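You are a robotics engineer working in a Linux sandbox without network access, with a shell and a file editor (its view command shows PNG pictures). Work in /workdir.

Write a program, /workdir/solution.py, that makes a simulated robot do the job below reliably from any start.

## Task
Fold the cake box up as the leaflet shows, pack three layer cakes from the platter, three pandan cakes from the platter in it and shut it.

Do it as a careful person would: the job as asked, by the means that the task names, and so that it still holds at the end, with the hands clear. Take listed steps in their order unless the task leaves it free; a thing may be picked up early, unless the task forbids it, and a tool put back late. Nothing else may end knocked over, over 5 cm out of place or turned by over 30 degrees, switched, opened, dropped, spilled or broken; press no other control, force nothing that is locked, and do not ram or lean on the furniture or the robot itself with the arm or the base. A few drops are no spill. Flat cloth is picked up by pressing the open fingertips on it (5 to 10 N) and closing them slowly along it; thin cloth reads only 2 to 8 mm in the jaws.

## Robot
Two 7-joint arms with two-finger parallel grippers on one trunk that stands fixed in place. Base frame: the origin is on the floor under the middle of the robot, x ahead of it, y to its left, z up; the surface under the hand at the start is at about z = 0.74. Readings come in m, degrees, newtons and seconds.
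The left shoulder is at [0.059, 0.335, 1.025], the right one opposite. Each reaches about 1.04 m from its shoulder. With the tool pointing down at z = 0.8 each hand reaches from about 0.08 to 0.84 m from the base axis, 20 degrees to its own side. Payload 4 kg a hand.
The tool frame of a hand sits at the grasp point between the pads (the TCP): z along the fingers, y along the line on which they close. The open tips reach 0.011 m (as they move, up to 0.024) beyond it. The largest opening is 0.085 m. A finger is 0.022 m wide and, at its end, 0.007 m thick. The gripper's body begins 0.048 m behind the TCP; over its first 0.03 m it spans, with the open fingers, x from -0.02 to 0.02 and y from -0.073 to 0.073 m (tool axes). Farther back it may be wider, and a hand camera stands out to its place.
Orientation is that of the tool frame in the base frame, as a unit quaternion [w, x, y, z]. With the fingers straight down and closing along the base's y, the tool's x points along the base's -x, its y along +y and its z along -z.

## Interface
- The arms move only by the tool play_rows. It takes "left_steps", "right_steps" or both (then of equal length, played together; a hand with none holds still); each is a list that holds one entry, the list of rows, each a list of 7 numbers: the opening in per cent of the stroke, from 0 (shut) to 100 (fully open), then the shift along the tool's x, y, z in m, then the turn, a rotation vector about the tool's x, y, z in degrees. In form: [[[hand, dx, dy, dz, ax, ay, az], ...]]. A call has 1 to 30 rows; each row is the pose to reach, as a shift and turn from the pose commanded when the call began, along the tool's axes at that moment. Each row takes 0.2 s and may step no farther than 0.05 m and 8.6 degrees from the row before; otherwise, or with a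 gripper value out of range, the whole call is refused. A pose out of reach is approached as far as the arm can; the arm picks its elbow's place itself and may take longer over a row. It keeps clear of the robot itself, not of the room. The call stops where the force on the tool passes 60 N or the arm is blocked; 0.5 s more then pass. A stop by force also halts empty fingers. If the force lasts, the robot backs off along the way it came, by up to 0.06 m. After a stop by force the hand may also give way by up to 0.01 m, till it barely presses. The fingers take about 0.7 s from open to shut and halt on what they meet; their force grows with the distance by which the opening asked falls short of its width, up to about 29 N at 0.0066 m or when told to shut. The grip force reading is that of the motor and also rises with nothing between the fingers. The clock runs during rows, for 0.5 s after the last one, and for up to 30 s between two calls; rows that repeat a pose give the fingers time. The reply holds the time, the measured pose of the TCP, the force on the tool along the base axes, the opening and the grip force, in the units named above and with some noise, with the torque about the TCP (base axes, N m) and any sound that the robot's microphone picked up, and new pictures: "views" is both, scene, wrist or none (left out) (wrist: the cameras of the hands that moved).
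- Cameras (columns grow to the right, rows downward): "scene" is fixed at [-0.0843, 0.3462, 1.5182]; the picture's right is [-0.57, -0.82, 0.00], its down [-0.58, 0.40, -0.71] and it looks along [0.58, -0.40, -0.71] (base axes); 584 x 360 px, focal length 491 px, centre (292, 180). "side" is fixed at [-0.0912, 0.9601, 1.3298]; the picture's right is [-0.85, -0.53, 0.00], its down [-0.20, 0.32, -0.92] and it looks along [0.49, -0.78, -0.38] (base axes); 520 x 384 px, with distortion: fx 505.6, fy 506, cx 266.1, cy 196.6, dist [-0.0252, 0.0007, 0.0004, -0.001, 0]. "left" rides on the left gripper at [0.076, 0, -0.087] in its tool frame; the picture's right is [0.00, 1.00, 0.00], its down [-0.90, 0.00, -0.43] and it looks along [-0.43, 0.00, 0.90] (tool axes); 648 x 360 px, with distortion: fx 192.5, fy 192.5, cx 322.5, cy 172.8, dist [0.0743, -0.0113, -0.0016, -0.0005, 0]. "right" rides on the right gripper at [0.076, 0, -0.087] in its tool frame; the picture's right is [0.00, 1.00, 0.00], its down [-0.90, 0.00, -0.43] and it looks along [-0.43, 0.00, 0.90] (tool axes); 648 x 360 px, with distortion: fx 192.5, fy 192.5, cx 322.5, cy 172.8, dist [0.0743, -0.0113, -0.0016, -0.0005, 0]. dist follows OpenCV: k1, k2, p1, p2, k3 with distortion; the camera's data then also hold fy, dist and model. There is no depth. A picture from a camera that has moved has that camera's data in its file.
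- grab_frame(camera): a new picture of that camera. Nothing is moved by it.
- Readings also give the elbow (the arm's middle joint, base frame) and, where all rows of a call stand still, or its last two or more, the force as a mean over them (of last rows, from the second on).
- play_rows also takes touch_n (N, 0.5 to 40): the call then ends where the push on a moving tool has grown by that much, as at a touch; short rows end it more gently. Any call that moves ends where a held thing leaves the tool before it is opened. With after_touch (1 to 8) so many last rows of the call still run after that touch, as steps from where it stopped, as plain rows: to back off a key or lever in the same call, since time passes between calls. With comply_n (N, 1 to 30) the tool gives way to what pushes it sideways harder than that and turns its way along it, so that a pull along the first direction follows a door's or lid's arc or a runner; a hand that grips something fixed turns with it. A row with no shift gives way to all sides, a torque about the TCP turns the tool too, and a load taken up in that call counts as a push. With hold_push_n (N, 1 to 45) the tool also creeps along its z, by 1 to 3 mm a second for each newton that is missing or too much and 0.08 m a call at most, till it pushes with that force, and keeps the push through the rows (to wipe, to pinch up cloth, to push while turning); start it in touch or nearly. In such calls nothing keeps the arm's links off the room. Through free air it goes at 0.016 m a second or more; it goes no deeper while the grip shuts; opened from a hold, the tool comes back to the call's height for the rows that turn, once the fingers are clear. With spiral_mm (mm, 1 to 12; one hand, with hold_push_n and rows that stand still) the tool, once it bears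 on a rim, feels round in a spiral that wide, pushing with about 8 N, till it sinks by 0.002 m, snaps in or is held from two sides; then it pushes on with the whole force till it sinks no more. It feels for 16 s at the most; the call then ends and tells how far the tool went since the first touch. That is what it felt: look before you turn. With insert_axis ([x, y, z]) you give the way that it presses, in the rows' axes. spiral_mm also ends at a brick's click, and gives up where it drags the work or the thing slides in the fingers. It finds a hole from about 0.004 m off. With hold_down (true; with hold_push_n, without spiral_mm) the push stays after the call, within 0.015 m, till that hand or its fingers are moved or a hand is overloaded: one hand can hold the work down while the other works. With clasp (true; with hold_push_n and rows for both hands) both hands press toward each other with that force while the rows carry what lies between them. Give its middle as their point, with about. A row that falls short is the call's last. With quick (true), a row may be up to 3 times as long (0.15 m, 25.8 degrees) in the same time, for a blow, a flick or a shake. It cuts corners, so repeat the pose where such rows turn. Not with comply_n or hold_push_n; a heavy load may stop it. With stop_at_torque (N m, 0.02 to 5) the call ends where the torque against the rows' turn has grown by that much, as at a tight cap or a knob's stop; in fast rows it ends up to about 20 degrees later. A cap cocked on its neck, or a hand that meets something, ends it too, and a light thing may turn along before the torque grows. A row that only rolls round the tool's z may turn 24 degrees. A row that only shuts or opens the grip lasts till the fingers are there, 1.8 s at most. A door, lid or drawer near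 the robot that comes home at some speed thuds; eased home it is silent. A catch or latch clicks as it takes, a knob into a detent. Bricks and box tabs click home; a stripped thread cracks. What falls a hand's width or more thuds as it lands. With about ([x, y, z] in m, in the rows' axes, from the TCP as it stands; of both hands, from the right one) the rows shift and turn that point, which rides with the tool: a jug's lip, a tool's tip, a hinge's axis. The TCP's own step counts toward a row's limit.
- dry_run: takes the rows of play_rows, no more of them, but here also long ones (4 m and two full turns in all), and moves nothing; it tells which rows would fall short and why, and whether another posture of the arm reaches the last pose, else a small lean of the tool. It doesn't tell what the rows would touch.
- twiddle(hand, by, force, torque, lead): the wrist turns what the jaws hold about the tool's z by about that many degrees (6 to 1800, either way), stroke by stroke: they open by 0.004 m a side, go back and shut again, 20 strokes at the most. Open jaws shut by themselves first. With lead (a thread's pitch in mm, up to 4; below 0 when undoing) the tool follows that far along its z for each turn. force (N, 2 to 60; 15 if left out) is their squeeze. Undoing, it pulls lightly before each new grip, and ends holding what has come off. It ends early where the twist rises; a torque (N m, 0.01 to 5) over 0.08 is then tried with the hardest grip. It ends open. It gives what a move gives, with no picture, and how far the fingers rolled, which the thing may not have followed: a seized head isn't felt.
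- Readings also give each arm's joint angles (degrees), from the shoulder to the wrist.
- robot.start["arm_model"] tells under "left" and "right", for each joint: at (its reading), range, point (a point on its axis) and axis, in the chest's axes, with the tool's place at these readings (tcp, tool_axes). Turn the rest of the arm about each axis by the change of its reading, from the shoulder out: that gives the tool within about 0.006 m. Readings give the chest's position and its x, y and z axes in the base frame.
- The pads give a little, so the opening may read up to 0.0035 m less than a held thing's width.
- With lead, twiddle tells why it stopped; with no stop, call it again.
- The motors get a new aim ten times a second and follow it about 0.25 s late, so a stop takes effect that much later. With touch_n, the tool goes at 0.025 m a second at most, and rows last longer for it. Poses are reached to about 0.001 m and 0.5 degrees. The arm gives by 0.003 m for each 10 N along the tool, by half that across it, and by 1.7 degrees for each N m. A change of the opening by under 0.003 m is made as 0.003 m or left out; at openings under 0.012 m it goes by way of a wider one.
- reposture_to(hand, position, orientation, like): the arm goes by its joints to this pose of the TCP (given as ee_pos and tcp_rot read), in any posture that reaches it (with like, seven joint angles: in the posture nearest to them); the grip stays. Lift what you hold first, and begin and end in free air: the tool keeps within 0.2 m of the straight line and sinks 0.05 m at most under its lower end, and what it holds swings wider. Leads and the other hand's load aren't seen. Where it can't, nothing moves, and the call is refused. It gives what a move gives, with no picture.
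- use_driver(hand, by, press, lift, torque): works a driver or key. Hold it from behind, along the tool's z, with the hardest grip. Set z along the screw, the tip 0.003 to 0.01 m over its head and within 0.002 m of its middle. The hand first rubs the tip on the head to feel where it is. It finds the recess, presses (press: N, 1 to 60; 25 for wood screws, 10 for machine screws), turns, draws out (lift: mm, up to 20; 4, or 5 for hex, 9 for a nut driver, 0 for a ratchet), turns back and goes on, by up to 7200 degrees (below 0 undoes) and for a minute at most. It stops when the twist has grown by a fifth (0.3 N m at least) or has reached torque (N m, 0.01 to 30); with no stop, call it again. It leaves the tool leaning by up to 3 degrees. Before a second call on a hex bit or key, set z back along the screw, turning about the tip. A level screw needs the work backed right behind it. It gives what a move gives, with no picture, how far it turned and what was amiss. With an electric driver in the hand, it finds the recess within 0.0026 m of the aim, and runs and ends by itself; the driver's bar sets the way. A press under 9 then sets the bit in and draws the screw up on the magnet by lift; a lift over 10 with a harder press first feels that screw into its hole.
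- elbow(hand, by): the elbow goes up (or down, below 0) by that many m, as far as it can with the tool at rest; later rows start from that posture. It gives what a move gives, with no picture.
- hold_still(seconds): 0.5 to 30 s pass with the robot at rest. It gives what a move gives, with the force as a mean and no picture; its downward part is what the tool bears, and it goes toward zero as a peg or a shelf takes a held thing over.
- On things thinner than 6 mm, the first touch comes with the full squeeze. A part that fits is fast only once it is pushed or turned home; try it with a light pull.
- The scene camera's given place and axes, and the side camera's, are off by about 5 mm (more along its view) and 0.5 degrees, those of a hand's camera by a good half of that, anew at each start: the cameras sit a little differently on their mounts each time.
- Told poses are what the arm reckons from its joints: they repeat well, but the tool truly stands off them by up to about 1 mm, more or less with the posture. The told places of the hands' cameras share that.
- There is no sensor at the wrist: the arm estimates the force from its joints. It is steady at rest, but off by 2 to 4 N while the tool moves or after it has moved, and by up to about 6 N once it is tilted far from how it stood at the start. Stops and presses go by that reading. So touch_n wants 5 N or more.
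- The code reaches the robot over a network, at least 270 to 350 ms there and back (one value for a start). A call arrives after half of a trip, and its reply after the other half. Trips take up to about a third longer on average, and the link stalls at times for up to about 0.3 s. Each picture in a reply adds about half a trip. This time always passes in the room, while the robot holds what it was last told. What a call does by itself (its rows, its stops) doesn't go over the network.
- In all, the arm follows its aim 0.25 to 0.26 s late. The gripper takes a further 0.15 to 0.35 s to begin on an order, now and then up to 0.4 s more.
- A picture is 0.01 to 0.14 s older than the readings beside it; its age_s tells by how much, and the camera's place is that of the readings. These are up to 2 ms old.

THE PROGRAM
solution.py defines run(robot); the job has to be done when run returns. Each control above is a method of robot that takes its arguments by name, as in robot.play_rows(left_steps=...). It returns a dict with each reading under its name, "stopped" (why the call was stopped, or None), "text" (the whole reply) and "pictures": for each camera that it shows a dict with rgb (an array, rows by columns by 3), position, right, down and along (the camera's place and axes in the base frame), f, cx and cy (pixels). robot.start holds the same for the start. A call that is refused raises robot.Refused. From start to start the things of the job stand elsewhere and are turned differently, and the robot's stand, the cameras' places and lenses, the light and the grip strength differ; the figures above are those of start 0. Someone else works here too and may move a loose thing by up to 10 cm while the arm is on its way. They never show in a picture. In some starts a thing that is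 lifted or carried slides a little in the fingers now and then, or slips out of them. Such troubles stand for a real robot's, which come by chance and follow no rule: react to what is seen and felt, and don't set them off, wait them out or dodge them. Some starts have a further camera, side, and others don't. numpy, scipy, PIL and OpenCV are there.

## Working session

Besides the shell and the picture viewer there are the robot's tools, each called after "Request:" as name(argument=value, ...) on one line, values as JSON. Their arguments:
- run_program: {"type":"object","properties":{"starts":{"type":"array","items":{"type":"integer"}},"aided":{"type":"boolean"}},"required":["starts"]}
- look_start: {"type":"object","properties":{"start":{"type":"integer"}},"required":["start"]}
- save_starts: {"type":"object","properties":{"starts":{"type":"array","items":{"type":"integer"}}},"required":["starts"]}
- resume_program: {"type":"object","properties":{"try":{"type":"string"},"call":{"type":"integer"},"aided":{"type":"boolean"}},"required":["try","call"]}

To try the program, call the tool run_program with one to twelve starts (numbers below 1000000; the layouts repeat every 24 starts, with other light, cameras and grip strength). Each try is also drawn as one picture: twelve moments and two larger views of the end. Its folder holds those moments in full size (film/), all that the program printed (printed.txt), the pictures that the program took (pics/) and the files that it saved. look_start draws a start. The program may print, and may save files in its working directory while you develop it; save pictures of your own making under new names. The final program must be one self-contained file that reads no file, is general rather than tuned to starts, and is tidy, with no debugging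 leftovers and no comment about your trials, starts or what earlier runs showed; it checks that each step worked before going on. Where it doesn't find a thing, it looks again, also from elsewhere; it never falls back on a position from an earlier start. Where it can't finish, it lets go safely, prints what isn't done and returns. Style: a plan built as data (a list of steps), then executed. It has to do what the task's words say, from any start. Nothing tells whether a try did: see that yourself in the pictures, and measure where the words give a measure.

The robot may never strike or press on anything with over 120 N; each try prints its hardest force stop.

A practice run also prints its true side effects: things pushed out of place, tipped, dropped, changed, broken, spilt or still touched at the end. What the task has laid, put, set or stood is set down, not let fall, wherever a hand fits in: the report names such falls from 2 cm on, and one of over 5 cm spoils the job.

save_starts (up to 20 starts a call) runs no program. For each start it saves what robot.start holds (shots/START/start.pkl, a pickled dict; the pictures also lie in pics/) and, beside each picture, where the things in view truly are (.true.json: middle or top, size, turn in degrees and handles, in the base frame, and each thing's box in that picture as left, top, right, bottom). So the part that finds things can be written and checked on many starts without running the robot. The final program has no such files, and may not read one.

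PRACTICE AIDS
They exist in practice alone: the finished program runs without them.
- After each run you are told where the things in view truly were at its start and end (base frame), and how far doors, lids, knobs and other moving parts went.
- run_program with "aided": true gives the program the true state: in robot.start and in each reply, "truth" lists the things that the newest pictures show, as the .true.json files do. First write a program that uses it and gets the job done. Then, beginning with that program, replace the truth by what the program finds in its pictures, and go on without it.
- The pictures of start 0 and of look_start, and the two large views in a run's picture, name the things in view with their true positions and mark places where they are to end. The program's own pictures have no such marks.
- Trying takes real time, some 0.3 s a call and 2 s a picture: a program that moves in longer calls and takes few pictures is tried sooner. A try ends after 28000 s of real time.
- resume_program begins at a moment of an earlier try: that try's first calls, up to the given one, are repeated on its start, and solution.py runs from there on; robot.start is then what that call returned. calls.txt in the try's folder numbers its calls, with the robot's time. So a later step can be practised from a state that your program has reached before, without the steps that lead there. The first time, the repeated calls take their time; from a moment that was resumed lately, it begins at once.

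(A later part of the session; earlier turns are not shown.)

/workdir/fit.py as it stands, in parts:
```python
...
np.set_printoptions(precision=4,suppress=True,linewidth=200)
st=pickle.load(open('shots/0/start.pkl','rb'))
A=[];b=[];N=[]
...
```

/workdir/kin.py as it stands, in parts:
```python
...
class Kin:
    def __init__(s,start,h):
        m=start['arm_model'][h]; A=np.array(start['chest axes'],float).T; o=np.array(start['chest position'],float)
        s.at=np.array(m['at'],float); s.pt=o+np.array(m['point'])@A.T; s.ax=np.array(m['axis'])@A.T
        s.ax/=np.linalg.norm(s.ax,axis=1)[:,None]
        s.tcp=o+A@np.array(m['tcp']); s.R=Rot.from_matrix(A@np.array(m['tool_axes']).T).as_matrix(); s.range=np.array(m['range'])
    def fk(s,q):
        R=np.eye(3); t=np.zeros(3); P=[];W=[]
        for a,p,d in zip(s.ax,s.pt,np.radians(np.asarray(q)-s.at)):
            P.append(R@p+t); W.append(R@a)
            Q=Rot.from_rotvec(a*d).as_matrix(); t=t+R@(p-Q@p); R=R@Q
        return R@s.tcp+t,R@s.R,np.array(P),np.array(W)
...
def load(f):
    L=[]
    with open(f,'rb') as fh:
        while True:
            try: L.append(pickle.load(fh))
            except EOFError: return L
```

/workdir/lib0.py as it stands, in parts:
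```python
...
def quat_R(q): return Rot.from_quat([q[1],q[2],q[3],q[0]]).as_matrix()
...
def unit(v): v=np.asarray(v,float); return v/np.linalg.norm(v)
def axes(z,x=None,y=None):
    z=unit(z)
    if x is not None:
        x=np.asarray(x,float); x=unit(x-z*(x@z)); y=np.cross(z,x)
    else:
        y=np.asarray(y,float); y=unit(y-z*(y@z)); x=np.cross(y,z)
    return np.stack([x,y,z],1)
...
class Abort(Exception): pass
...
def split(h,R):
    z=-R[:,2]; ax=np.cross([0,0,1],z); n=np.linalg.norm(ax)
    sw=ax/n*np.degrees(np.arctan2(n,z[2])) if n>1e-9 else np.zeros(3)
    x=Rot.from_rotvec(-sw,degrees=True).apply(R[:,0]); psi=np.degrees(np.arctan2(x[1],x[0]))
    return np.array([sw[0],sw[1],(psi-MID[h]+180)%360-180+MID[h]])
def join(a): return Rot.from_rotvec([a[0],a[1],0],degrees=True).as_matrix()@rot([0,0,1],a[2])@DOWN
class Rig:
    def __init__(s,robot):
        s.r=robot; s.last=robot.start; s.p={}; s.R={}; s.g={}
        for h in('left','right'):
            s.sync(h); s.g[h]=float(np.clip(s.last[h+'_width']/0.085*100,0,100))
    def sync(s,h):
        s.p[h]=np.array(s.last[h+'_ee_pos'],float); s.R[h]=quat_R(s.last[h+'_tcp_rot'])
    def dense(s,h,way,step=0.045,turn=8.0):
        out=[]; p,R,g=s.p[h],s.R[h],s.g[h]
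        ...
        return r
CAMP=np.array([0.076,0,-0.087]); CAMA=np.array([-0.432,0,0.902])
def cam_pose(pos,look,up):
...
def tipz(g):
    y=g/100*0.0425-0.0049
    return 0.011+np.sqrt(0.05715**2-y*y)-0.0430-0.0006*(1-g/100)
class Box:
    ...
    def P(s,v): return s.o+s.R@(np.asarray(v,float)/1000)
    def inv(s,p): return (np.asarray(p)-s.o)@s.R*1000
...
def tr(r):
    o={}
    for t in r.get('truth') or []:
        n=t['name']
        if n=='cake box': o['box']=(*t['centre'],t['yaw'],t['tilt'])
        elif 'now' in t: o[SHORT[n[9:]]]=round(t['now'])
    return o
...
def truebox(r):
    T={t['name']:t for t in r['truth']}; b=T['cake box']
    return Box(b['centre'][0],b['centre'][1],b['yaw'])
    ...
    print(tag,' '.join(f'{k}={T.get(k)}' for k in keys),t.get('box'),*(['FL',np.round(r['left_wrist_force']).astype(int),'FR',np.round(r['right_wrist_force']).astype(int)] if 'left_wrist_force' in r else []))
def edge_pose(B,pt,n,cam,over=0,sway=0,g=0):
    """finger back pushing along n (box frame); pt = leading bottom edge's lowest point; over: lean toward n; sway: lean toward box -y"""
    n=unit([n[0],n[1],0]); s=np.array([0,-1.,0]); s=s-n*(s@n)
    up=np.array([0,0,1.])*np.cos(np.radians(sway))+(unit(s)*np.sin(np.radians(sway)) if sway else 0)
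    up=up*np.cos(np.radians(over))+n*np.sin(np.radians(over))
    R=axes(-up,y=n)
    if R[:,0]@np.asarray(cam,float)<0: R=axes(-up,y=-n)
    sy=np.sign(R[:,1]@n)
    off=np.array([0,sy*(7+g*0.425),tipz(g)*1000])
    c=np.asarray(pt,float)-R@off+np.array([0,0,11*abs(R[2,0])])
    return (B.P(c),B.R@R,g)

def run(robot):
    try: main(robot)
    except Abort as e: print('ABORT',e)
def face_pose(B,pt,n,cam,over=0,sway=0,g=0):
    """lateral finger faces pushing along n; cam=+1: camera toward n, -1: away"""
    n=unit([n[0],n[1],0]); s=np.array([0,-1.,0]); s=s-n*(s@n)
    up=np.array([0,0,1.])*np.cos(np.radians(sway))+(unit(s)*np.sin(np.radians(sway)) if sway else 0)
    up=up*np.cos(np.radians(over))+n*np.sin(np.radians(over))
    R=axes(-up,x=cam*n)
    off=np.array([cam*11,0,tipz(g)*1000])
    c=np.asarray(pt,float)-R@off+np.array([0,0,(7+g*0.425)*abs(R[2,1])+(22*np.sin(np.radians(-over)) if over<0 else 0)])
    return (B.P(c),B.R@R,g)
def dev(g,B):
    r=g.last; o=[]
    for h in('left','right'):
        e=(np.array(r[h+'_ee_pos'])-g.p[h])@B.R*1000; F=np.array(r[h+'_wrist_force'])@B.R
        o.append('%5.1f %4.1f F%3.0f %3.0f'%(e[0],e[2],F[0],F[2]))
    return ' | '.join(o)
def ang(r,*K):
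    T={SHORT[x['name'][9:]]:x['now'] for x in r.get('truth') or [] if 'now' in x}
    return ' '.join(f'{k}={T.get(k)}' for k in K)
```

```bash
cd /workdir; python3 - <<'EOF'
import pickle
st=pickle.load(open('shots/0/start.pkl','rb'))
s=open('lib0.py').read()
head=s[:s.index('class Rig:')]
tail=s[s.index('CAMP=np.array'):s.index('def edge_pose')]
tail2=s[s.index('def run(robot)'):s.index('def face_pose')]+s[s.index('def dev(g,B)'):]
mid='''MODEL=%r
STIFF=np.array([940.]*4+[335.]*3)
class Kin:
    def __init__(s,start,h):
        m=start.get('arm_model',MODEL)[h]; o=np.array([0,0,1.025])
        s.at=np.array(m['at'],float); s.pt=o+np.array(m['point']); s.ax=np.array(m['axis']); s.tcp=o+np.array(m['tcp'])
    def jac(s,q):
        R=np.eye(3); t=np.zeros(3); P=[];W=[]
        for a,p,d in zip(s.ax,s.pt,np.radians(np.asarray(q)-s.at)):
            P.append(R@p+t); W.append(R@a)
            Q=Rot.from_rotvec(a*d).as_matrix(); t=t+R@(p-Q@p); R=R@Q
        return np.vstack([np.cross(W,R@s.tcp+t-np.array(P)).T,np.array(W).T])
class Rig:
    def __init__(s,robot):
        s.r=robot; s.last=robot.start; s.p={}; s.R={}; s.g={}; s.K={}
        for h in('left','right'):
            s.K[h]=Kin(robot.start,h)
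            s.sync(h); s.g[h]=float(np.clip(s.last[h+'_width']/0.085*100,0,100))
    def sync(s,h):
        s.p[h]=np.array(s.last[h+'_ee_pos'],float); s.R[h]=quat_R(s.last[h+'_tcp_rot'])
    def command(s,h,w):
        p=s.p[h] if w[0] is None else np.asarray(w[0],float); R=s.R[h] if w[1] is None else w[1]
        g=s.g[h] if len(w)<3 or w[2] is None else w[2]
        if len(w)>3 and w[3] is not None:
            J=s.K[h].jac(s.last[h+'_joint angles']); f=np.asarray(w[3],float)
            d=J@(J.T@np.r_[f,np.cross(R[:,2]*0.02,f)]/STIFF)
            p=p+d[:3]; R=Rot.from_rotvec(d[3:]).as_matrix()@R
        return p,R,g
    def rows(s,h,poses):
        return [[float(g)]+[float(v) for v in s.R[h].T@(p-s.p[h])]+[float(v) for v in np.degrees(Rot.from_matrix(s.R[h].T@R).as_rotvec())] for p,R,g in poses]
    def go(s,step=0.045,turn=8.0,left=None,right=None,**kw):
        W={h:[s.command(h,w) for w in (way if isinstance(way,list) else [way])] for h,way in(('left',left),('right',right)) if way is not None}
        m=max(len(v) for v in W.values()); P={h:[] for h in W}; at={h:(s.p[h],s.R[h],s.g[h]) for h in W}
        for k in range(m):
            to={h:W[h][min(k,len(W[h])-1)] for h in W}; ab={h:(split(h,at[h][1]),split(h,to[h][1])) for h in W}
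            n=max(1,int(np.ceil(max(max(np.linalg.norm(to[h][0]-at[h][0])/step,(np.linalg.norm((ab[h][1]-ab[h][0])[:2])+abs(ab[h][1]-ab[h][0])[2])/turn) for h in W)-1e-9)))
            for h in W:
                for i in range(1,n+1): P[h].append((at[h][0]+(to[h][0]-at[h][0])*i/n,join(ab[h][0]+(ab[h][1]-ab[h][0])*i/n),to[h][2]))
            at=to
        n=len(P[next(iter(P))]); i=0
        while i<n:
            k=min(30,n-i)
            while max(np.degrees(Rot.from_matrix(s.R[h].T@q[1]).magnitude()) for h in P for q in P[h][i:i+k])>150: k-=1
            a=dict(kw)
            if i+k<n: a.pop('views',None)
            s.last=s.r.play_rows(**{h+'_steps':[s.rows(h,P[h][i:i+k])] for h in P},**a)
            for h in P: s.p[h],s.R[h],s.g[h]=P[h][i+k-1]
            pickle.dump(dict(cmd={h:(s.p[h],s.R[h]) for h in s.p},r={k:v for k,v in s.last.items() if k!='pictures'}),open('log.pkl','ab'))
            if s.last['stopped']:
                print('STOP',s.last['stopped'][:90])
                for h in P: s.sync(h)
                if 'left the tool' in s.last['stopped']:
                    return s.go(step,turn,**{h:[W[h][-1]] for h in W},**kw)
                if 'touch' in s.last['stopped']: return s.last
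                raise Abort('stopped')
            i+=k
        for h in P:
            e=np.array(s.last[h+'_ee_pos'])-s.p[h]
            ea=np.degrees(Rot.from_matrix(s.R[h].T@quat_R(s.last[h+'_tcp_rot'])).magnitude())
            if np.linalg.norm(e)>0.035 or ea>6: raise Abort(f"OFF {h} {e} {ea} {s.last[h+'_joint angles']}")
        return s.last
    def snap(s,cam,name):
        r=s.r.grab_frame(camera=cam); p=r['pictures'][cam]
        cv2.imwrite(name+'.png',p['rgb'][:,:,::-1]); pickle.dump(p,open(name+'.pkl','wb'))
        return r
def UP(ax=0,ay=0): return unit([np.tan(np.radians(ax)),np.tan(np.radians(ay)),1])
def hand(B,pt,up,cam,g=0,off=(0,0,0),push=None):
    R=B.R@axes(-np.asarray(up,float),x=(*cam,0)[:3])
    return (B.P(pt)-R@(np.array([0,0,tipz(g)])+np.asarray(off)/1000),R,g,None if push is None else B.R@np.asarray(push,float))
def FF(g,B):
    return ' '.join(h[0]+str(np.round(np.array(g.last[h+'_wrist_force'])@B.R).astype(int)).replace(' ',',').replace(',,',',').replace('[,','[') for h in('left','right'))
def say(tag,g,B,*K):
    b=tr(g.last).get('box'); 
    print(tag,ang(g.last,*K),'' if b is None else '(%%.0f %%.0f %%.0f %%.0f t%%d)'%%(*B.inv(b[:3]),(b[3]-B.yaw+180)%%360-180,b[4]),FF(g,B))
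'''%st['arm_model']
open('lib1.py','w').write(head+mid+tail+tail2)
EOF
cat > st.py <<'EOF'
cos=lambda d: np.cos(np.radians(d)); sin=lambda d: np.sin(np.radians(d))
def both(L): return dict(left=[w['left'] for w in L],right=[w['right'] for w in L])
def drag(g,B,T):
    H=lambda B,z,f=0: dict(left=hand(B,[0,-90,z],UP(0,-15),[-1,0],push=(0,0,-f)),right=hand(B,[0,70,z],UP(0,15),[-1,0],push=(0,0,-f)))
    g.go(**H(B,120)); g.go(**H(B,12)); g.go(**H(B,5,10),step=0.004)
    g.go(**H(T,5,10),step=0.01,turn=3)
    g.go(**H(T,20)); r=g.go(**H(T,120),views='both'); say('drag',g,T)
    return truebox(r)
def sides(g,B):
    K=('RS','LS')
    def W(x,z,f=0,ov=0): return dict(left=hand(B,[x,0,z],UP(-ov,0),[1,0],70,(-11,0,0),(-f,0,0)),right=hand(B,[-x,0,z],UP(ov,0),[-1,0],70,(-11,0,0),(f,0,0)))
    A=lambda th,f,low=0: W(91.5+49*cos(th)-f*0.08,49*sin(th)-low,f)
    g.go(**W(155,90)); g.go(**W(155,10)); g.go(**both([W(155,-0.5),W(140,-0.5),A(0,24,0.5)]),step=0.004); say('clamp',g,B,*K)
    for th,f in ((12,24),(24,22),(35,18)): g.go(**A(th,f,0.5),step=0.003); say(f'th{th}',g,B,*K)
    g.go(**both([A(25,3),W(150,12),W(150,0)]),step=0.005); say('rel',g,B,*K)
    g.go(**both([W(139,0),A(25,12,12),A(35,10,13),A(50,6,14)]),step=0.004); say('50',g,B,*K)
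    C=lambda th,rad=39: W(91.5+rad*cos(th)+1.5*sin(th),1.5+rad*sin(th)-1.5*cos(th),4,-max(0,th-90)/5)
    for ths in ((70,90),(105,120),(135,),(145,)): g.go(**both([C(t) for t in ths]),step=0.006); say(f'th{ths[-1]}',g,B,*K)
    g.go(**both([C(120),C(100),W(115,45),W(125,120)]),step=0.012,views='both'); say('rel',g,B,*K,'RFE','LFE','RBE','LBE')
    return truebox(g.last)
def ears(g,B,end):
    h,o=('left','right') if end<0 else ('right','left')
    H=lambda z,f=0: hand(B,[0,-end*25,z],UP(0,-end*25),[0,end],70,push=(0,0,-f))
    up=UP(0,end*15)
    g.go(**{o:H(110),h:hand(B,[100,end*115,110],up,[0,-end],0)})
    g.go(**{o:H(15)}); g.go(**{o:H(7.6,20)},step=0.004); say('hold',g,B)
    for sx in (1,-1):
        name=('R' if sx>0 else 'L')+('F' if end<0 else 'B')+'E'; K=(name,name[0]+'S')
        def E(ph,z=24,lean=14):
            d=np.array([-sx*sin(ph),end*cos(ph)]); n=np.array([sx*cos(ph),end*sin(ph)])
            c=np.array([sx*(91.5+z*np.tan(np.radians(lean))),end*73])+36*d+n*(1.5+12*abs(n[0])+11*abs(n[1]))
            return hand(B,[*c,z],up,[0,-end],0)
        p=E(-18); top=lambda p: (p[0]+[0,0,0.06],p[1],0)
        g.go(**{h:[top(p)]}); g.go(**{h:p},step=0.02)
        for phs in ((0,20,40,60,80),(100,120,140),(155,),(165,),(175,)): g.go(**{h:[E(a) for a in phs]},step=0.008); say(f'ph{phs[-1]}',g,B,*K)
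        g.go(**{h:[E(a) for a in (150,125,100,80)]+[top(E(75))]},step=0.012); say('rel',g,B,*K)
    g.go(**{o:[H(15),H(110)]},views='both'); say('free',g,B,'RFE','LFE','RBE','LBE','RS','LS')
    return truebox(g.last)
EOF
cat > e1.py <<'EOF'
def main(robot):
    g=Rig(robot)
    B=drag(g,Box(0.507,-0.184,-158.7),Box(0.435,-0.15,174))
    B=sides(g,B)
    B=ears(g,B,-1)
    B=ears(g,B,1)
EOF
cat lib1.py st.py e1.py > solution.py
```

```text
(no output)
```

Request:
run_program(starts=[0], aided=true)

```text
start 0: the program ran to its end; ended at 127 s after 62 calls; force stops 0; side effects: none; picture: runs/025_start0/film.png
truly, at the start (base frame, m): cake box middle [0.507, -0.184, 0.741], turned -159.0 degrees; layer cake middle [0.502, 0.212, 0.755], turned -82.0 degrees; cake box inside top [0.507, -0.185, 0.743], turned -159.0 degrees; layer cake middle [0.363, 0.197, 0.755], turned -80.0 degrees; layer cake middle [0.433, 0.204, 0.755], turned -89.0 degrees; pandan cake middle [0.37, 0.127, 0.755], turned -84.0 degrees; pandan cake middle [0.51, 0.142, 0.755], turned 16.0 degrees; pandan cake middle [0.44, 0.135, 0.755], turned -34.0 degrees; platter middle [0.436, 0.171, 0.746], turned -84.0 degrees; cake box front wall middle [0.47, -0.089, 0.741], turned to -0.0 degrees (shut 90.0, open 0.0); cake box right front ear middle [0.362, -0.13, 0.741], turned to -0.0 degrees (shut 90.0, open 0.0); cake box wall top middle [0.46, -0.064, 0.741], turned to -0.0 degrees (shut 90.0, open 0.0); cake box right side middle [0.399, -0.226, 0.741], turned to 0.0 degrees (shut 90.0, open 0.0); cake box inner wall middle [0.45, -0.038, 0.741], turned to 0.0 degrees (shut 90.0, open 0.0); cake box left front ear middle [0.578, -0.046, 0.741], turned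 to -0.0 degrees (shut 90.0, open 0.0); cake box back wall middle [0.544, -0.278, 0.741], turned to -0.0 degrees (shut 90.0, open 0.0)
truly, at the end (base frame, m): cake box middle [0.498, -0.122, 0.742], turned -154.0 degrees; layer cake middle [0.502, 0.212, 0.755], turned -82.0 degrees; cake box inside top [0.499, -0.124, 0.743], turned -154.0 degrees; layer cake middle [0.363, 0.197, 0.755], turned -80.0 degrees; layer cake middle [0.433, 0.204, 0.755], turned -89.0 degrees; pandan cake middle [0.37, 0.127, 0.755], turned -84.0 degrees; pandan cake middle [0.51, 0.142, 0.755], turned 16.0 degrees; pandan cake middle [0.44, 0.135, 0.755], turned -34.0 degrees; cake box back wall middle [0.543, -0.213, 0.742], turned to -0.0 degrees (shut 90.0, open 0.0); cake box right front ear middle [0.385, -0.093, 0.779], turned to 84.5 degrees (shut 90.0, open 0.0); cake box lid middle [0.585, -0.3, 0.741], turned to 0.0 degrees (shut 90.0, open 0.0); cake box right back ear middle [0.444, -0.261, 0.758], turned to -1.5 degrees (shut 90.0, open 0.0); cake box right side middle [0.4, -0.17, 0.759], turned to 44.6 degrees (shut 90.0, open 0.0); cake box right lid wing middle [0.491, -0.349, 0.742], turned to 0.0 degrees (shut 90.0, open 0.0); cake box left back ear middle [0.634, -0.168, 0.763], turned to -0.7 degrees (shut 90.0, open 0.0); cake box front wall middle [0.454, -0.031, 0.742], turned to 0.0 degrees (shut 90.0, open 0.0)
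truly, parts that move: cake box front wall turns from 90 (shut) to 0 (open) degrees: -0 at the start, -0 to 0.1 on the way, 0 at the end; cake box right front ear turns from 90 (shut) to 0 (open) degrees: -0 at the start, -1 to 159.8 on the way, 84.5 at the end; cake box wall top turns from 90 (shut) to 0 (open) degrees: -0 at the start, -0 to -0 on the way, 0 at the end; cake box right side turns from 90 (shut) to 0 (open) degrees: 0 at the start, 0 to 135 on the way, 44.6 at the end; cake box inner wall turns from 90 (shut) to 0 (open) degrees: 0 at the start, 0 to 0 on the way, 0 at the end; cake box left front ear turns from 90 (shut) to 0 (open) degrees: -0 at the start, -7.4 to 162.7 on the way, 85.5 at the end; cake box back wall turns from 90 (shut) to 0 (open) degrees: -0 at the start, -0.9 to -0 on the way, -0 at the end; cake box right back ear turns from 90 (shut) to 0 (open) degrees: 0 at the start, -3.1 to 0 on the way, -1.5 at the end
drag  (-21 6 2 13 t0) l[-1,-1,0] r[0,0,-1]
clamp RS=-0.0 LS=0.0 (1 1 2 0 t0) l[24,-1,1] r[-27,-1,-1]
th12 RS=11.8 LS=12.1 (2 1 1 0 t0) l[25,-1,-1] r[-26,,1,,0]
th24 RS=28.8 LS=27.1 (2 1 1 0 t0) l[22,-1,5] r[-22,,2,,4]
th35 RS=43.5 LS=38.4 (2 1 1 0 t0) l[15,-3,8] r[-15,,2,,7]
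rel RS=18.8 LS=16.2 (1 -0 2 0 t0) l[-1,-1,-1] r[1,1,1]
50 RS=54.2 LS=50.1 (2 -0 1 0 t0) l[6,-1,1] r[-6,0,1]
th90 RS=91.0 LS=90.4 (2 -0 6 0 t1) l[3,1,-2] r[-5,0,-1]
th120 RS=112.0 LS=129.1 (-6 -1 2 0 t0) l[2,-1,0] r[-4,0,0]
th135 RS=125.0 LS=137.7 (-7 -0 1 0 t0) l[4,-1,3] r[-6,0,3]
th145 RS=135.0 LS=141.0 (-7 -0 1 0 t0) l[3,-1,4] r[-6,1,9]
rel RS=69.1 LS=76.2 RFE=-1.0 LFE=-0.6 RBE=-1.0 LBE=-0.7 (-5 1 2 0 t0) l[-3,0,-3] r[0,0,0]
hold  (0 0 1 0 t0) l[-1,0,-1] r[0,-1,8]
ph80 RFE=77.6 RS=86.4 (0 0 1 0 t0) l[-1,-3,-1] r[0,-1,8]
ph140 RFE=132.6 RS=70.5 (0 0 1 0 t0) l[-1,-1,0] r[0,-1,8]
ph155 RFE=144.9 RS=65.8 (0 0 1 0 t0) l[-3,0,-1] r[0,-1,8]
ph165 RFE=152.1 RS=62.1 (0 0 1 0 t0) l[-2,0,-1] r[0,-1,8]
ph175 RFE=159.8 RS=58.4 (0 0 1 0 t0) l[-4,1,0] r[0,-1,8]
rel RFE=84.9 RS=58.4 (0 0 1 0 t0) l[-1,0,-1] r[0,-1,8]
ph80 LFE=78.7 LS=91.1 (0 0 1 0 t0) l[-2,-2,1] r[0,-1,8]
ph140 LFE=134.4 LS=76.3 (0 0 1 0 t0) l[-2,-1,1] r[0,-1,8]
ph155 LFE=146.5 LS=71.9 (0 0 1 0 t0) l[0,0,0] r[0,-1,8]
ph165 LFE=154.7 LS=68.4 (0 0 1 0 t0) l[-1,-1,-1] r[1,-1,8]
ph175 LFE=162.7 LS=64.2 (0 0 1 0 t0) l[0,-1,0] r[0,-1,8]
rel LFE=86.1 LS=64.2 (0 0 1 0 t0) l[-1,0,-1] r[0,-1,8]
free RFE=None LFE=86.1 RBE=None LBE=-0.7 RS=58.4 LS=64.2 (0 0 2 0 t0) l[-1,0,-1] r[0,1,-1]
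hold  (0 0 1 0 t0) l[-2,1,12] r[1,0,0]
ph80 RBE=-2.9 RS=35.6 (-34 -24 1 16 t0) l[-5,-6,10] r[9,13,10]
ph140 RBE=-1.6 RS=24.5 (-41 -32 1 17 t0) l[-3,-5,10] r[-1,-1,1]
ph155 RBE=-1.6 RS=23.7 (-41 -32 1 17 t0) l[-3,-5,10] r[-2,0,2]
ph165 RBE=-1.6 RS=22.6 (-41 -32 1 17 t0) l[-3,-5,10] r[-2,0,1]
ph175 RBE=-1.6 RS=25.3 (-41 -32 1 17 t0) l[-3,-5,10] r[0,0,1]
rel RBE=-1.5 RS=44.6 (-44 -31 1 19 t0) l[-5,-2,9] r[1,1,-2]
ph80 LBE=None LS=None (-44 -31 1 19 t0) l[-4,-2,9] r[-1,0,0]
ph140 LBE=-0.7 LS=None (-44 -31 1 19 t0) l[-5,-2,9] r[0,0,0]
ph155 LBE=-0.7 LS=None (-44 -31 1 19 t0) l[-5,-2,9] r[0,0,0]
ph165 LBE=-0.7 LS=None (-44 -31 1 19 t0) l[-5,-2,9] r[-1,0,0]
ph175 LBE=-0.7 LS=None (-44 -31 1 19 t0) l[-4,-2,9] r[0,0,1]
rel LBE=None LS=None (-44 -31 1 19 t0) l[-4,-2,9] r[0,0,0]
STOP stopped in row 3 (left hand): the held thing left the tool; the commanded pose is now the 
free RFE=84.5 LFE=None RBE=-1.5 LBE=-0.7 RS=44.6 LS=None (-42 -31 2 19 t0) l[0,0,-2] r[0,0,0]
```

```bash
cd /workdir; python3 - <<'EOF'
from kin import *
from lib0 import quat_R,tipz
np.set_printoptions(precision=1,suppress=True,linewidth=200)
for run,idx in (('025',range(62)),('024',[9,10]),('021',[2,3,9,10])):
  L=load(f'runs/{run}_start0/log.pkl'); seen=set()
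  for i in idx:
    if i>=len(L): break
    l=L[i];r=l['r']
    for h in('left','right'):
        R=quat_R(r[h+'_tcp_rot']); p=np.array(r[h+'_ee_pos']); w=r[h+'_width']
        tip=p+R[:,2]*tipz(w/0.00085)
        key=(h,round(w,2),round(R[2,0],1),round(R[2,1],1))
        if r[h+'_wrist_force'][2]>4 and tip[2]<0.755 and key not in seen:
            seen.add(key); print(run,i,h,'w',w,'tipz %.1f'%((tip[2]-0.74)*1000),'cmd dz %.1f'%((l['cmd'][h][0][2]-p[2])*1000),'Rz',np.round(R[2,:2]*100),r[h+'_wrist_force'])
EOF
```

```text
025 3 left w 0.0 tipz 3.4 cmd dz -3.1 Rz [-0. 26.] [0.6, -0.9, 4.5]
025 23 right w 0.06 tipz 7.4 cmd dz -3.6 Rz [42.  0.] [-0.2, 0.8, 7.9]
025 43 left w 0.0603 tipz 7.0 cmd dz -9.0 Rz [42.  0.] [2.2, -0.3, 12.0]
021 3 left w 0.0 tipz 3.2 cmd dz -4.2 Rz [-0. 26.] [0.0, 1.8, 6.2]
021 3 right w 0.0 tipz 3.2 cmd dz -4.2 Rz [  0. -26.] [-1.8, -1.5, 8.7]
```

```bash
cd /workdir; cat > fit.py <<'EOF'
from kin import *
from lib0 import quat_R,tipz
import sys
from scipy.optimize import nnls
np.set_printoptions(precision=4,suppress=True,linewidth=200)
st=pickle.load(open('shots/0/start.pkl','rb'))
A=[];b=[];N=[]
for run in sys.argv[1:]:
  L=load(f'runs/{run}_start0/log.pkl')
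  if run=='018': L=L[:7]
  for h in('left','right'):
    K=Kin(st,h)
    for l in L:
        r=l['r']; q=r[h+'_joint angles']; p,R,_,_=K.fk(q)
        f=np.array(r[h+'_wrist_force'])
        if np.linalg.norm(f)<6 or r['stopped']: continue
        F=np.r_[f,np.cross(R[:,2]*0.022,f)]
        e=np.r_[np.array(r[h+'_ee_pos'])-l['cmd'][h][0],Rot.from_matrix(quat_R(r[h+'_tcp_rot'])@l['cmd'][h][1].T).as_rotvec()]
        if np.linalg.norm(e[:3])>0.03: continue
        J=K.jac(q); tau=J.T@F; z=R[:,2]
        w=np.array([1,1,1,.2,.2,.2]); M=J*tau
        X=np.c_[M[:,:4].sum(1),M[:,4:].sum(1),np.r_[z*(z@f),0,0,0],np.r_[f-z*(z@f),0,0,0]]
        A.append(X*w[:,None]); b.append(e*w); N.append((run,h,f,e,X))
A=np.vstack(A);b=np.concatenate(b)
c,res=nnls(A,b); print(1/c[:2],c[2:]*1000,np.std(A@c-b)*1000,np.std(b)*1000)
for run,h,f,e,X in N[::max(1,len(N)//16)]:
    m=X@c; print(run,h,f,np.round(e[:3]*1000,1),np.round(m[:3]*1000,1),np.round(np.degrees(e[3:]),1),np.round(np.degrees(m[3:]),1))
EOF
python3 fit.py 018 020 021 023 024 025
```

```text
[948.8708 358.9041] [0.3037 0.0288] 0.92490246657286 5.668323298890696
018 left [0.  5.1 5.4] [-0.2  0.3  3.2] [1.2 2.9 2.5] [ 0.2 -0.2 -0.1] [ 0.3 -0.1  0.1]
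020 left [-15.6  -0.4  -2.7] [-14.6  -1.3  -3.3] [-14.2   0.6  -4.4] [ 0.1  1.6 -0.7] [ 0.6  1.1 -0.8]
020 right [ 8.5  1.2 -1. ] [ 5.7 -1.   2.2] [ 6.2 -0.1  1.8] [-0.  -0.8 -0.1] [ 0.1 -0.8 -0.3]
020 right [-2.6  0.2 10.9] [0.1 0.8 5.4] [0.6 0.1 5.7] [ 0.  -0.2 -0.2] [ 0.1 -0.1  0. ]
023 left [ 0.8 -1.6  5.9] [ 0.4 -1.7  4.3] [ 1.9 -1.8  4.2] [-0.4 -0.1 -0. ] [-0.3 -0.3  0. ]
023 left [-11.1  -2.2  -0.2] [-9.3 -1.6  0. ] [-7.9 -1.1 -0.5] [-0.   0.7 -0.5] [ 0.   0.4 -0.5]
023 right [11.9  0.9  0. ] [ 8.8 -0.8  3.3] [ 9.1 -0.2  3. ] [ 0.  -1.4 -0.4] [ 0.2 -1.2 -0.4]
024 left [-8.8  1.7  4. ] [-6.2 -0.3  1. ] [-6.4 -0.5  1.3] [ 0.1  0.3 -0. ] [ 0.1  0.5 -0.2]
024 left [-9.4  2.3  3.3] [-6.5 -0.4  0.9] [-7.1  0.2  0.6] [ 0.1  0.6 -0.2] [ 0.2  0.6 -0.2]
024 right [-1.8 -1.7  9.1] [-0.2 -0.2  4.2] [ 0.8 -0.9  4.7] [ 0.2 -0.   0.2] [ 0.  -0.1 -0. ]
024 right [30.9 -3.8  0.2] [26.  -3.3  8.7] [22.3 -4.8  8.9] [ 0.1 -4.1 -0.2] [ 0.2 -3.  -0.4]
024 right [30.8 -2.7  1.5] [25.3 -2.2 10.9] [22.6 -3.2 10. ] [ 0.1 -3.8 -0.3] [ 0.3 -3.1 -0.4]
025 left [ 2.3 -0.3 11.8] [ 2.9 -4.3  9. ] [ 4.9 -2.3  9.2] [-0.5 -0.7 -0. ] [-0.6 -0.7  0.2]
025 left [4.  2.2 9.1] [ 5.5 -1.   8.7] [ 5.8 -0.1  7.2] [-0.3 -0.9  0.4] [-0.4 -0.7  0.3]
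025 right [26.8  3.8 -0.6] [16.6  0.9  8. ] [18.6  1.4  7.7] [ 0.4 -2.3 -0.3] [ 0.5 -2.7 -0.2]
025 right [-0.2  0.9  7.6] [1.1 1.4 3.5] [0.8 0.4 3.3] [ 0.  -0.3  0. ] [ 0.1 -0.1  0. ]
025 right [-0.4  0.7  7.9] [1.2 1.3 3.6] [0.7 0.3 3.4] [ 0.  -0.5 -0.1] [ 0.1 -0.1  0. ]
025 right [-6.8 -2.8  5.6] [-4.1 -1.   1.1] [-4.5 -0.5  1.5] [0.  0.5 0. ] [0.  0.6 0.1]
```

```bash
cd /workdir; sed -i 's/p=p+d\[:3\]; R=/p=p+d[:3]+R[:,2]*(R[:,2]@f)*0.0003; R=/; s/STIFF=np.array(\[940.\]\*4+\[335.\]\*3)/STIFF=np.array([940.]*4+[350.]*3)/' lib1.py
python3 - <<'EOF'
s=open('/workdir/st.py').read()
s=s[:s.index('def ears')]+'''
def HOLD(B,h,z,f=0):
    e=1 if h=='right' else -1
    return hand(B,[0,e*20,z],UP(0,e*25),[0,1],70,push=(0,0,-f))
def hold(g,B,h,f=20,**other):
    g.go(**{h:HOLD(B,h,110)},**other); g.go(**{h:HOLD(B,h,15)}); g.go(**{h:HOLD(B,h,7.4,f)},step=0.004); say('hold',g,B)
def unhold(g,B,h):
    g.go(**{h:HOLD(B,h,12)},step=0.006); g.go(**{h:HOLD(B,h,120)},views='both'); say('free',g,B,'RFE','LFE','RBE','LBE','RS','LS','FW','TOP','IW')
    return truebox(g.last)
def ears(g,B,end):
    h,o=('left','right') if end<0 else ('right','left')
    up=UP(0,end*15)
    def F(sx,x,y,z,w): return hand(B,[sx*(x+w/2),end*y,z],up,[0,-end],w/0.85)
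    hold(g,B,o,**{h:F(1,100,115,110,55)})
    for sx in (1,-1):
        name=('R' if sx>0 else 'L')+('F' if end<0 else 'B')+'E'; K=(name,name[0]+'S')
        def E(ph):
            n=np.array([cos(ph),sin(ph)]); c=np.array([94-36*sin(ph),73+36*cos(ph)])+n*(1.5+6*abs(n[0])+10*abs(n[1]))
            return F(sx,c[0]+6,c[1]-4,20,55)
        g.go(**{h:[F(sx,145,105,85,55),F(sx,145,105,20,55)]})
        g.go(**{h:[E(a) for a in (0,20,40,60,80,100,120,135)]},step=0.008); say(f'ph135',g,B,*K)
        g.go(**{h:[F(sx,70,38,20,35)]*2+[F(sx,75,36,20,22)]*2+[F(sx,80,36,20,13)]*3},step=0.008); say(f'sq',g,B,*K)
        g.go(**{h:[F(sx,70,36,20,40)]*2+[F(sx,60,40,25,55)]*2+[F(sx,55,50,45,60),F(sx,55,55,85,55)]},step=0.012); say('rel',g,B,*K)
def front(g,B):
    K=('FW','TOP','IW','RS','LS','RFE','LFE')
    def F(y,z,w=60,f=0,ly=0): return hand(B,[0,y,z],UP(10,ly),[1,0],w/0.85,off=(0,-w/2,0),push=(0,f,0))
    print(F(0,0)[1][:,1]@B.R)
    A=lambda th,f,low=0,back=7: F(-76.5-101.5*cos(th)-back+f*0.1,101.5*sin(th)-low+1.5,60,f)
    g.go(left=[F(-200,90),F(-200,10)]); g.go(left=[F(-200,1.5),F(-186,1.5),A(0,9)],step=0.004); say('clamp',g,B,*K)
    g.go(left=[A(10,9),A(20,8),A(30,8)],step=0.004); say('30',g,B,*K)
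    g.go(left=[A(20,2),F(-200,20),F(-200,4)],step=0.008); say('rel',g,B,*K)
    g.go(left=[A(12,6,17,13.5),A(25,6,18,13.5),A(40,5,18,13.5),A(55,3,18,13.5)],step=0.006); say('55',g,B,*K)
    g.go(left=[A(70,3,18,13.5),A(80,3,18,13.5),A(90,3,20,14)],step=0.006); say('90',g,B,*K)
    def T(a,w=60,f=0,rho=28):
        c=np.array([-76.5+7*sin(min(a,90)),49+7*cos(min(a,90))])+rho*np.array([sin(a),cos(a)])+1.5*np.array([-cos(a),sin(a)])
        p=F(c[0]-np.interp(a,[45,70,90,105],[10,7,3.5,0]),c[1]+1.5,w)
        return (*p[:3],B.R@np.array([0,cos(a),-sin(a)])*f)
    for As,w in (((15,30,45),60),((60,75,90),60),((95,95,100),47),((110,110),42),((125,125),36),((140,140),30)):
        g.go(left=[T(a,w,7) for a in As],step=0.005); say(f'a{As[-1]}',g,B,*K)
    g.go(left=[F(-63,22,20)]*3,step=0.005); say('w20',g,B,*K)
    r=g.go(left=[F(-73,22,0)]*5,step=0.005); say('w0',g,B,*K); print(r['text'][-400:],r['left_width'])
    g.go(left=[F(-53,22,40)]*4,step=0.005); say('open',g,B,*K)
    g.go(left=[F(-53,100,40)])
'''
open('/workdir/st.py','w').write(s)
EOF
cat > e1.py <<'EOF'
def main(robot):
    g=Rig(robot)
    B=drag(g,Box(0.507,-0.184,-158.7),Box(0.435,-0.15,177))
    B=sides(g,B)
    ears(g,B,1); B=unhold(g,B,'left')
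    ears(g,B,-1)
    front(g,B); B=unhold(g,B,'right')
EOF
cat lib1.py st.py e1.py > solution.py
```

```text
(no output)
```

Request:
run_program(starts=[0], aided=true)

```text
start 0: the program ran to its end; ended at 53 s after 22 calls; force stops 1, the hardest at 66 N; side effects: none; picture: runs/026_start0/film.png
truly, at the start (base frame, m): cake box middle [0.507, -0.184, 0.741], turned -159.0 degrees; layer cake middle [0.502, 0.212, 0.755], turned -82.0 degrees; cake box inside top [0.507, -0.185, 0.743], turned -159.0 degrees; layer cake middle [0.363, 0.197, 0.755], turned -80.0 degrees; layer cake middle [0.433, 0.204, 0.755], turned -89.0 degrees; pandan cake middle [0.37, 0.127, 0.755], turned -84.0 degrees; pandan cake middle [0.51, 0.142, 0.755], turned 16.0 degrees; pandan cake middle [0.44, 0.135, 0.755], turned -34.0 degrees; platter middle [0.436, 0.171, 0.746], turned -84.0 degrees; cake box front wall middle [0.47, -0.089, 0.741], turned to -0.0 degrees (shut 90.0, open 0.0); cake box right front ear middle [0.362, -0.13, 0.741], turned to -0.0 degrees (shut 90.0, open 0.0); cake box wall top middle [0.46, -0.064, 0.741], turned to -0.0 degrees (shut 90.0, open 0.0); cake box right side middle [0.399, -0.226, 0.741], turned to 0.0 degrees (shut 90.0, open 0.0); cake box inner wall middle [0.45, -0.038, 0.741], turned to 0.0 degrees (shut 90.0, open 0.0); cake box left front ear middle [0.578, -0.046, 0.741], turned to -0.0 degrees (shut 90.0, open 0.0); cake box back wall middle [0.544, -0.278, 0.741], turned to -0.0 degrees (shut 90.0, open 0.0)
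truly, at the end (base frame, m): cake box middle [0.456, -0.155, 0.742], turned -174.0 degrees; layer cake middle [0.502, 0.212, 0.755], turned -82.0 degrees; cake box inside top [0.457, -0.157, 0.743], turned -174.0 degrees; layer cake middle [0.363, 0.197, 0.755], turned -80.0 degrees; layer cake middle [0.433, 0.204, 0.755], turned -89.0 degrees; pandan cake middle [0.37, 0.127, 0.755], turned -84.0 degrees; pandan cake middle [0.51, 0.142, 0.755], turned 16.0 degrees; pandan cake middle [0.44, 0.135, 0.755], turned -34.0 degrees; cake box right side middle [0.356, -0.166, 0.764], turned to 68.0 degrees (shut 90.0, open 0.0); cake box right back ear middle [0.367, -0.266, 0.764], turned to -0.0 degrees (shut 90.0, open 0.0); cake box left side middle [0.553, -0.145, 0.766], turned to 77.7 degrees (shut 90.0, open 0.0); cake box left back ear middle [0.564, -0.245, 0.765], turned to -1.1 degrees (shut 90.0, open 0.0); cake box right front ear middle [0.345, -0.064, 0.764], turned to -0.0 degrees (shut 90.0, open 0.0); cake box back wall middle [0.467, -0.256, 0.742], turned to -0.0 degrees (shut 90.0, open 0.0); cake box front wall middle [0.446, -0.055, 0.742], turned to -0.0 degrees (shut 90.0, open 0.0); cake box left front ear middle [0.542, -0.043, 0.765], turned to -1.1 degrees (shut 90.0, open 0.0)
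truly, parts that move: cake box front wall turns from 90 (shut) to 0 (open) degrees: -0 at the start, -0 to -0 on the way, -0 at the end; cake box right front ear turns from 90 (shut) to 0 (open) degrees: -0 at the start, -0 to -0 on the way, -0 at the end; cake box wall top turns from 90 (shut) to 0 (open) degrees: -0 at the start, -0 to 0.1 on the way, 0.1 at the end; cake box right side turns from 90 (shut) to 0 (open) degrees: 0 at the start, 0 to 134.1 on the way, 68 at the end; cake box inner wall turns from 90 (shut) to 0 (open) degrees: 0 at the start, 0 to 0 on the way, 0 at the end; cake box left front ear turns from 90 (shut) to 0 (open) degrees: -0 at the start, -9.3 to -0 on the way, -1.1 at the end; cake box back wall turns from 90 (shut) to 0 (open) degrees: -0 at the start, -0.8 to 0.1 on the way, -0 at the end; cake box right back ear turns from 90 (shut) to 0 (open) degrees: 0 at the start, 0 to 0.1 on the way, -0 at the end
drag  (-14 5 2 9 t0) l[0,0,-2] r[1,0,-1]
clamp RS=0.1 LS=-0.0 (1 -0 2 0 t0) l[23,-1,1] r[-26,,0,,2]
th12 RS=12.5 LS=11.6 (2 1 2 0 t0) l[24,-1,0] r[-26,,1,,0]
th24 RS=28.1 LS=25.7 (2 1 1 0 t0) l[22,-2,6] r[-21,,1,,3]
th35 RS=45.5 LS=38.8 (2 1 1 0 t0) l[15,-2,8] r[-15,,3,,7]
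rel RS=19.8 LS=16.4 (1 -0 2 0 t0) l[0,-1,1] r[1,1,1]
50 RS=55.3 LS=50.5 (1 -0 1 0 t0) l[6,-1,0] r[-7,1,2]
th90 RS=89.8 LS=91.5 (0 0 7 0 t1) l[4,0,0] r[-4,0,0]
th120 RS=104.3 LS=134.2 (-11 0 3 0 t1) l[4,-1,0] r[-4,0,1]
th135 RS=121.6 LS=138.6 (-10 0 1 0 t0) l[3,-2,1] r[-6,0,5]
th145 RS=134.1 LS=141.9 (-9 -0 1 0 t0) l[2,0,2] r[-8,1,9]
rel RS=68.0 LS=77.7 RFE=-0.0 LFE=-1.1 RBE=-0.0 LBE=-1.1 (-7 -0 2 0 t0) l[-2,-1,-2] r[1,0,0]
STOP stopped in row 11 (left hand): the force on the tool passed its limit at 66 N (the reading
ABORT stopped
```

```bash
cd /workdir; python3 - <<'EOF'
s=open('lib1.py').read()
s=s.replace("class Rig:",'''def balls(p,R,g):
    w=g*0.425; t=tipz(g)*1000
    S=[(0,k*(w+5),t-d,11) for k in(1,-1) for d in(9,27)]+[(0,k*(w+18),t-48,17) for k in(1,-1)]+[(0,k*(50+w*0.2),-62,17) for k in(1,-1)]
    S+=[(0,0,-85,38),(0,0,-125,42),(0,0,-170,47),(0,0,-220,47),(0,0,-270,50),(0,0,-310,60),(-46,0,-88,24),(78,0,-95,27)]
    S=np.array(S)/1000; return p+S[:,:3]@R.T,S[:,3]
def gap(a,b):
    A,ra=balls(*a); Bq,rb=balls(*b); return (np.linalg.norm(A[:,None]-Bq[None],axis=2)-ra[:,None]-rb[None]).min()
class Rig:''')
s=s.replace("        n=len(P[next(iter(P))]); i=0\n","""        n=len(P[next(iter(P))]); i=0
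        G=[gap(*[P[h][k] if h in P else (s.p[h],s.R[h],s.g[h]) for h in('left','right')]) for k in range(n)]
        if min(G)<0.012: print('gap %.0f row %d/%d'%(min(G)*1000,np.argmin(G),n))
        if min(G)<-0.004: raise Abort('hands would touch')
""")
open('lib1.py','w').write(s)
s=open('st.py').read()
s=s.replace("def drag(","""def enter(g,B,**T):
    def park(h,R,gg,z=160):
        y=-210 if h=='left' else 210
        return (B.P([0,y,z+25]),R,gg)
    g.go(**{h:[(np.r_[g.p[h][:2],max(g.p[h][2],0.74+0.11)],None),park(h,g.R[h],None),park(h,T[h][1],T[h][2]),T[h]] for h in T})
def drag(""")
s=s.replace("g.go(**W(155,90)); g.go(**W(155,10))","enter(g,B,**W(155,90)); g.go(**W(155,10))")
s=s.replace("g.go(**{h:HOLD(B,h,110)},**other)","enter(g,B,**{h:HOLD(B,h,110)},**other)")
s=s.replace("g.go(left=[F(-200,90),F(-200,10)])","enter(g,B,left=F(-200,90)); g.go(left=F(-200,10))")
s=s.replace("((70,90),(105,120),(135,),(145,))","((70,90),(105,120),(135,),(150,))")
open('st.py','w').write(s)
EOF
cat lib1.py st.py e1.py > solution.py
```

```text
(no output)
```

Request:
run_program(starts=[0], aided=true)

```text
start 0: the program ran to its end; ended at 181 s after 68 calls; force stops 0; side effects: none; picture: runs/027_start0/film.png
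truly, at the start (base frame, m): cake box middle [0.507, -0.184, 0.741], turned -159.0 degrees; layer cake middle [0.502, 0.212, 0.755], turned -82.0 degrees; cake box inside top [0.507, -0.185, 0.743], turned -159.0 degrees; layer cake middle [0.363, 0.197, 0.755], turned -80.0 degrees; layer cake middle [0.433, 0.204, 0.755], turned -89.0 degrees; pandan cake middle [0.37, 0.127, 0.755], turned -84.0 degrees; pandan cake middle [0.51, 0.142, 0.755], turned 16.0 degrees; pandan cake middle [0.44, 0.135, 0.755], turned -34.0 degrees; platter middle [0.436, 0.171, 0.746], turned -84.0 degrees; cake box front wall middle [0.47, -0.089, 0.741], turned to -0.0 degrees (shut 90.0, open 0.0); cake box right front ear middle [0.362, -0.13, 0.741], turned to -0.0 degrees (shut 90.0, open 0.0); cake box wall top middle [0.46, -0.064, 0.741], turned to -0.0 degrees (shut 90.0, open 0.0); cake box right side middle [0.399, -0.226, 0.741], turned to 0.0 degrees (shut 90.0, open 0.0); cake box inner wall middle [0.45, -0.038, 0.741], turned to 0.0 degrees (shut 90.0, open 0.0); cake box left front ear middle [0.578, -0.046, 0.741], turned to -0.0 degrees (shut 90.0, open 0.0); cake box back wall middle [0.544, -0.278, 0.741], turned to -0.0 degrees (shut 90.0, open 0.0)
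truly, at the end (base frame, m): cake box middle [0.444, -0.157, 0.742], turned -174.0 degrees; layer cake middle [0.492, 0.201, 0.755], turned -75.0 degrees; cake box inside top [0.444, -0.158, 0.743], turned -174.0 degrees; layer cake middle [0.355, 0.169, 0.755], turned -73.0 degrees; layer cake middle [0.423, 0.185, 0.755], turned -82.0 degrees; pandan cake middle [0.371, 0.101, 0.755], turned -77.0 degrees; pandan cake middle [0.507, 0.133, 0.755], turned 23.0 degrees; pandan cake middle [0.44, 0.114, 0.763], turned -47.0 degrees; cake box right front ear middle [0.361, -0.093, 0.776], turned to 92.4 degrees (shut 90.0, open 0.0); cake box left front ear middle [0.512, -0.077, 0.777], turned to 91.9 degrees (shut 90.0, open 0.0); cake box front wall middle [0.433, -0.056, 0.742], turned to 0.0 degrees (shut 90.0, open 0.0); cake box wall top middle [0.43, -0.028, 0.742], turned to 0.1 degrees (shut 90.0, open 0.0); cake box right back ear middle [0.375, -0.237, 0.776], turned to 90.9 degrees (shut 90.0, open 0.0); cake box left back ear middle [0.529, -0.221, 0.776], turned to 90.8 degrees (shut 90.0, open 0.0); cake box inner wall middle [0.428, -0.001, 0.742], turned to -0.0 degrees (shut 90.0, open 0.0); cake box back wall middle [0.455, -0.257, 0.742], turned to 0.0 degrees (shut 90.0, open 0.0)
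truly, parts that move: cake box front wall turns from 90 (shut) to 0 (open) degrees: -0 at the start, -0 to 0.1 on the way, 0 at the end; cake box right front ear turns from 90 (shut) to 0 (open) degrees: -0 at the start, -4.8 to 167.7 on the way, 92.4 at the end; cake box wall top turns from 90 (shut) to 0 (open) degrees: -0 at the start, -0 to 0.1 on the way, 0.1 at the end; cake box right side turns from 90 (shut) to 0 (open) degrees: 0 at the start, 0 to 139.9 on the way, 63.7 at the end; cake box inner wall turns from 90 (shut) to 0 (open) degrees: 0 at the start, 0 to 0 on the way, -0 at the end; cake box left front ear turns from 90 (shut) to 0 (open) degrees: -0 at the start, -3.4 to 171.1 on the way, 91.9 at the end; cake box back wall turns from 90 (shut) to 0 (open) degrees: -0 at the start, -0.9 to -0 on the way, 0 at the end; cake box right back ear turns from 90 (shut) to 0 (open) degrees: 0 at the start, -4.8 to 169.1 on the way, 90.9 at the end
e (0 1 2 0 t0) l[0,0,-1] r[0,1,0]
hold  (0 0 1 0 t0) l[-2,1,-1] r[0,0,20]
ph135 RFE=137.0 RS=75.6 (0 0 1 0 t0) l[-2,-2,-1] r[0,0,20]
sq RFE=167.7 RS=88.9 (0 0 1 0 t0) l[-1,0,-1] r[0,0,20]
rel RFE=92.5 RS=63.7 (0 0 1 0 t0) l[-1,0,0] r[0,0,20]
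ph135 LFE=136.4 LS=74.1 (0 0 1 0 t0) l[-1,-1,-1] r[0,0,20]
sq LFE=171.1 LS=91.4 (0 0 1 0 t0) l[-4,-1,-1] r[0,0,20]
rel LFE=92.0 LS=63.2 (0 0 1 0 t0) l[-2,-1,-1] r[0,0,20]
[-0. -1.  0.]
clamp FW=None TOP=0.1 IW=-0.0 RS=63.7 LS=63.2 RFE=None LFE=None (0 0 1 0 t0) l[-2,-4,7] r[0,0,20]
30 FW=0.0 TOP=0.1 IW=-0.0 RS=63.7 LS=63.2 RFE=None LFE=None (0 0 1 0 t0) l[-2,0,-1] r[0,0,20]
rel FW=None TOP=0.1 IW=-0.0 RS=63.7 LS=63.2 RFE=None LFE=None (0 0 1 0 t0) l[-2,0,2] r[0,0,20]
55 FW=0.0 TOP=0.1 IW=-0.0 RS=63.7 LS=63.2 RFE=None LFE=None (0 0 1 0 t0) l[-1,0,-2] r[0,0,20]
90 FW=0.0 TOP=0.1 IW=None RS=63.7 LS=63.2 RFE=92.4 LFE=None (0 0 1 0 t0) l[-1,-1,-1] r[0,0,20]
a45 FW=0.0 TOP=0.1 IW=None RS=63.7 LS=None RFE=92.4 LFE=91.9 (0 0 1 0 t0) l[-2,-1,0] r[0,0,20]
gap 6 row 7/8
a90 FW=0.0 TOP=0.1 IW=-0.0 RS=None LS=None RFE=92.4 LFE=91.9 (0 0 1 0 t0) l[-2,1,-2] r[0,0,20]
gap -1 row 3/4
a100 FW=0.0 TOP=0.1 IW=None RS=63.7 LS=None RFE=92.4 LFE=91.9 (0 0 1 0 t0) l[-2,-1,1] r[0,0,20]
gap -3 row 0/2
a110 FW=0.0 TOP=0.1 IW=None RS=63.7 LS=None RFE=92.4 LFE=91.9 (0 0 1 0 t0) l[-1,-1,2] r[0,0,20]
gap -3 row 0/3
a125 FW=0.0 TOP=0.1 IW=-0.0 RS=None LS=None RFE=92.4 LFE=91.9 (0 0 1 0 t0) l[0,-1,1] r[0,0,20]
gap -1 row 0/3
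a140 FW=0.0 TOP=0.1 IW=-0.0 RS=None LS=None RFE=92.4 LFE=91.9 (0 0 1 0 t0) l[0,1,1] r[0,0,20]
gap 6 row 0/3
w20 FW=0.0 TOP=0.1 IW=-0.0 RS=None LS=None RFE=92.4 LFE=91.9 (0 0 1 0 t0) l[-1,0,0] r[0,0,20]
gap 7 row 0/5
w0 FW=0.0 TOP=0.1 IW=-0.0 RS=None LS=None RFE=92.4 LFE=91.9 (0 0 1 0 t0) l[-2,1,0] r[0,0,20]
ean force: [-0.17, -0.37, 19.97]
right_ft_torque: [0.14, 0.06, 0.07]
right_width: 0.0612
right_gripper_force: 5.7
right_joint angles: [13.6, 42.8, 16.3, 116.3, -60.0, 42.2, -32.6]
right_elbow: [0.3399, -0.2679, 1.332]
left joints allow a turn about the tool's z of: [100.0, -340.0]
chest position: [-0.0002, 0.0001, 1.025]
chest axes: [[1.0, 0.0, 0.0003], [0.0, 1.0, -0.0001], [-0.0003, 0.0001, 1.0]] 0.0
gap 4 row 0/4
open FW=0.0 TOP=0.1 IW=-0.0 RS=None LS=None RFE=92.4 LFE=91.9 (0 0 1 0 t0) l[-2,1,-1] r[0,0,20]
STOP stopped in row 3 (right hand): the held thing left the tool; the commanded pose is now the
gap 7 row 1/3
free RFE=92.4 LFE=91.9 RBE=90.9 LBE=90.8 RS=None LS=None FW=0.0 TOP=0.1 IW=-0.0 (0 0 2 0 t0) l[-1,0,0] r[0,1,0]
```

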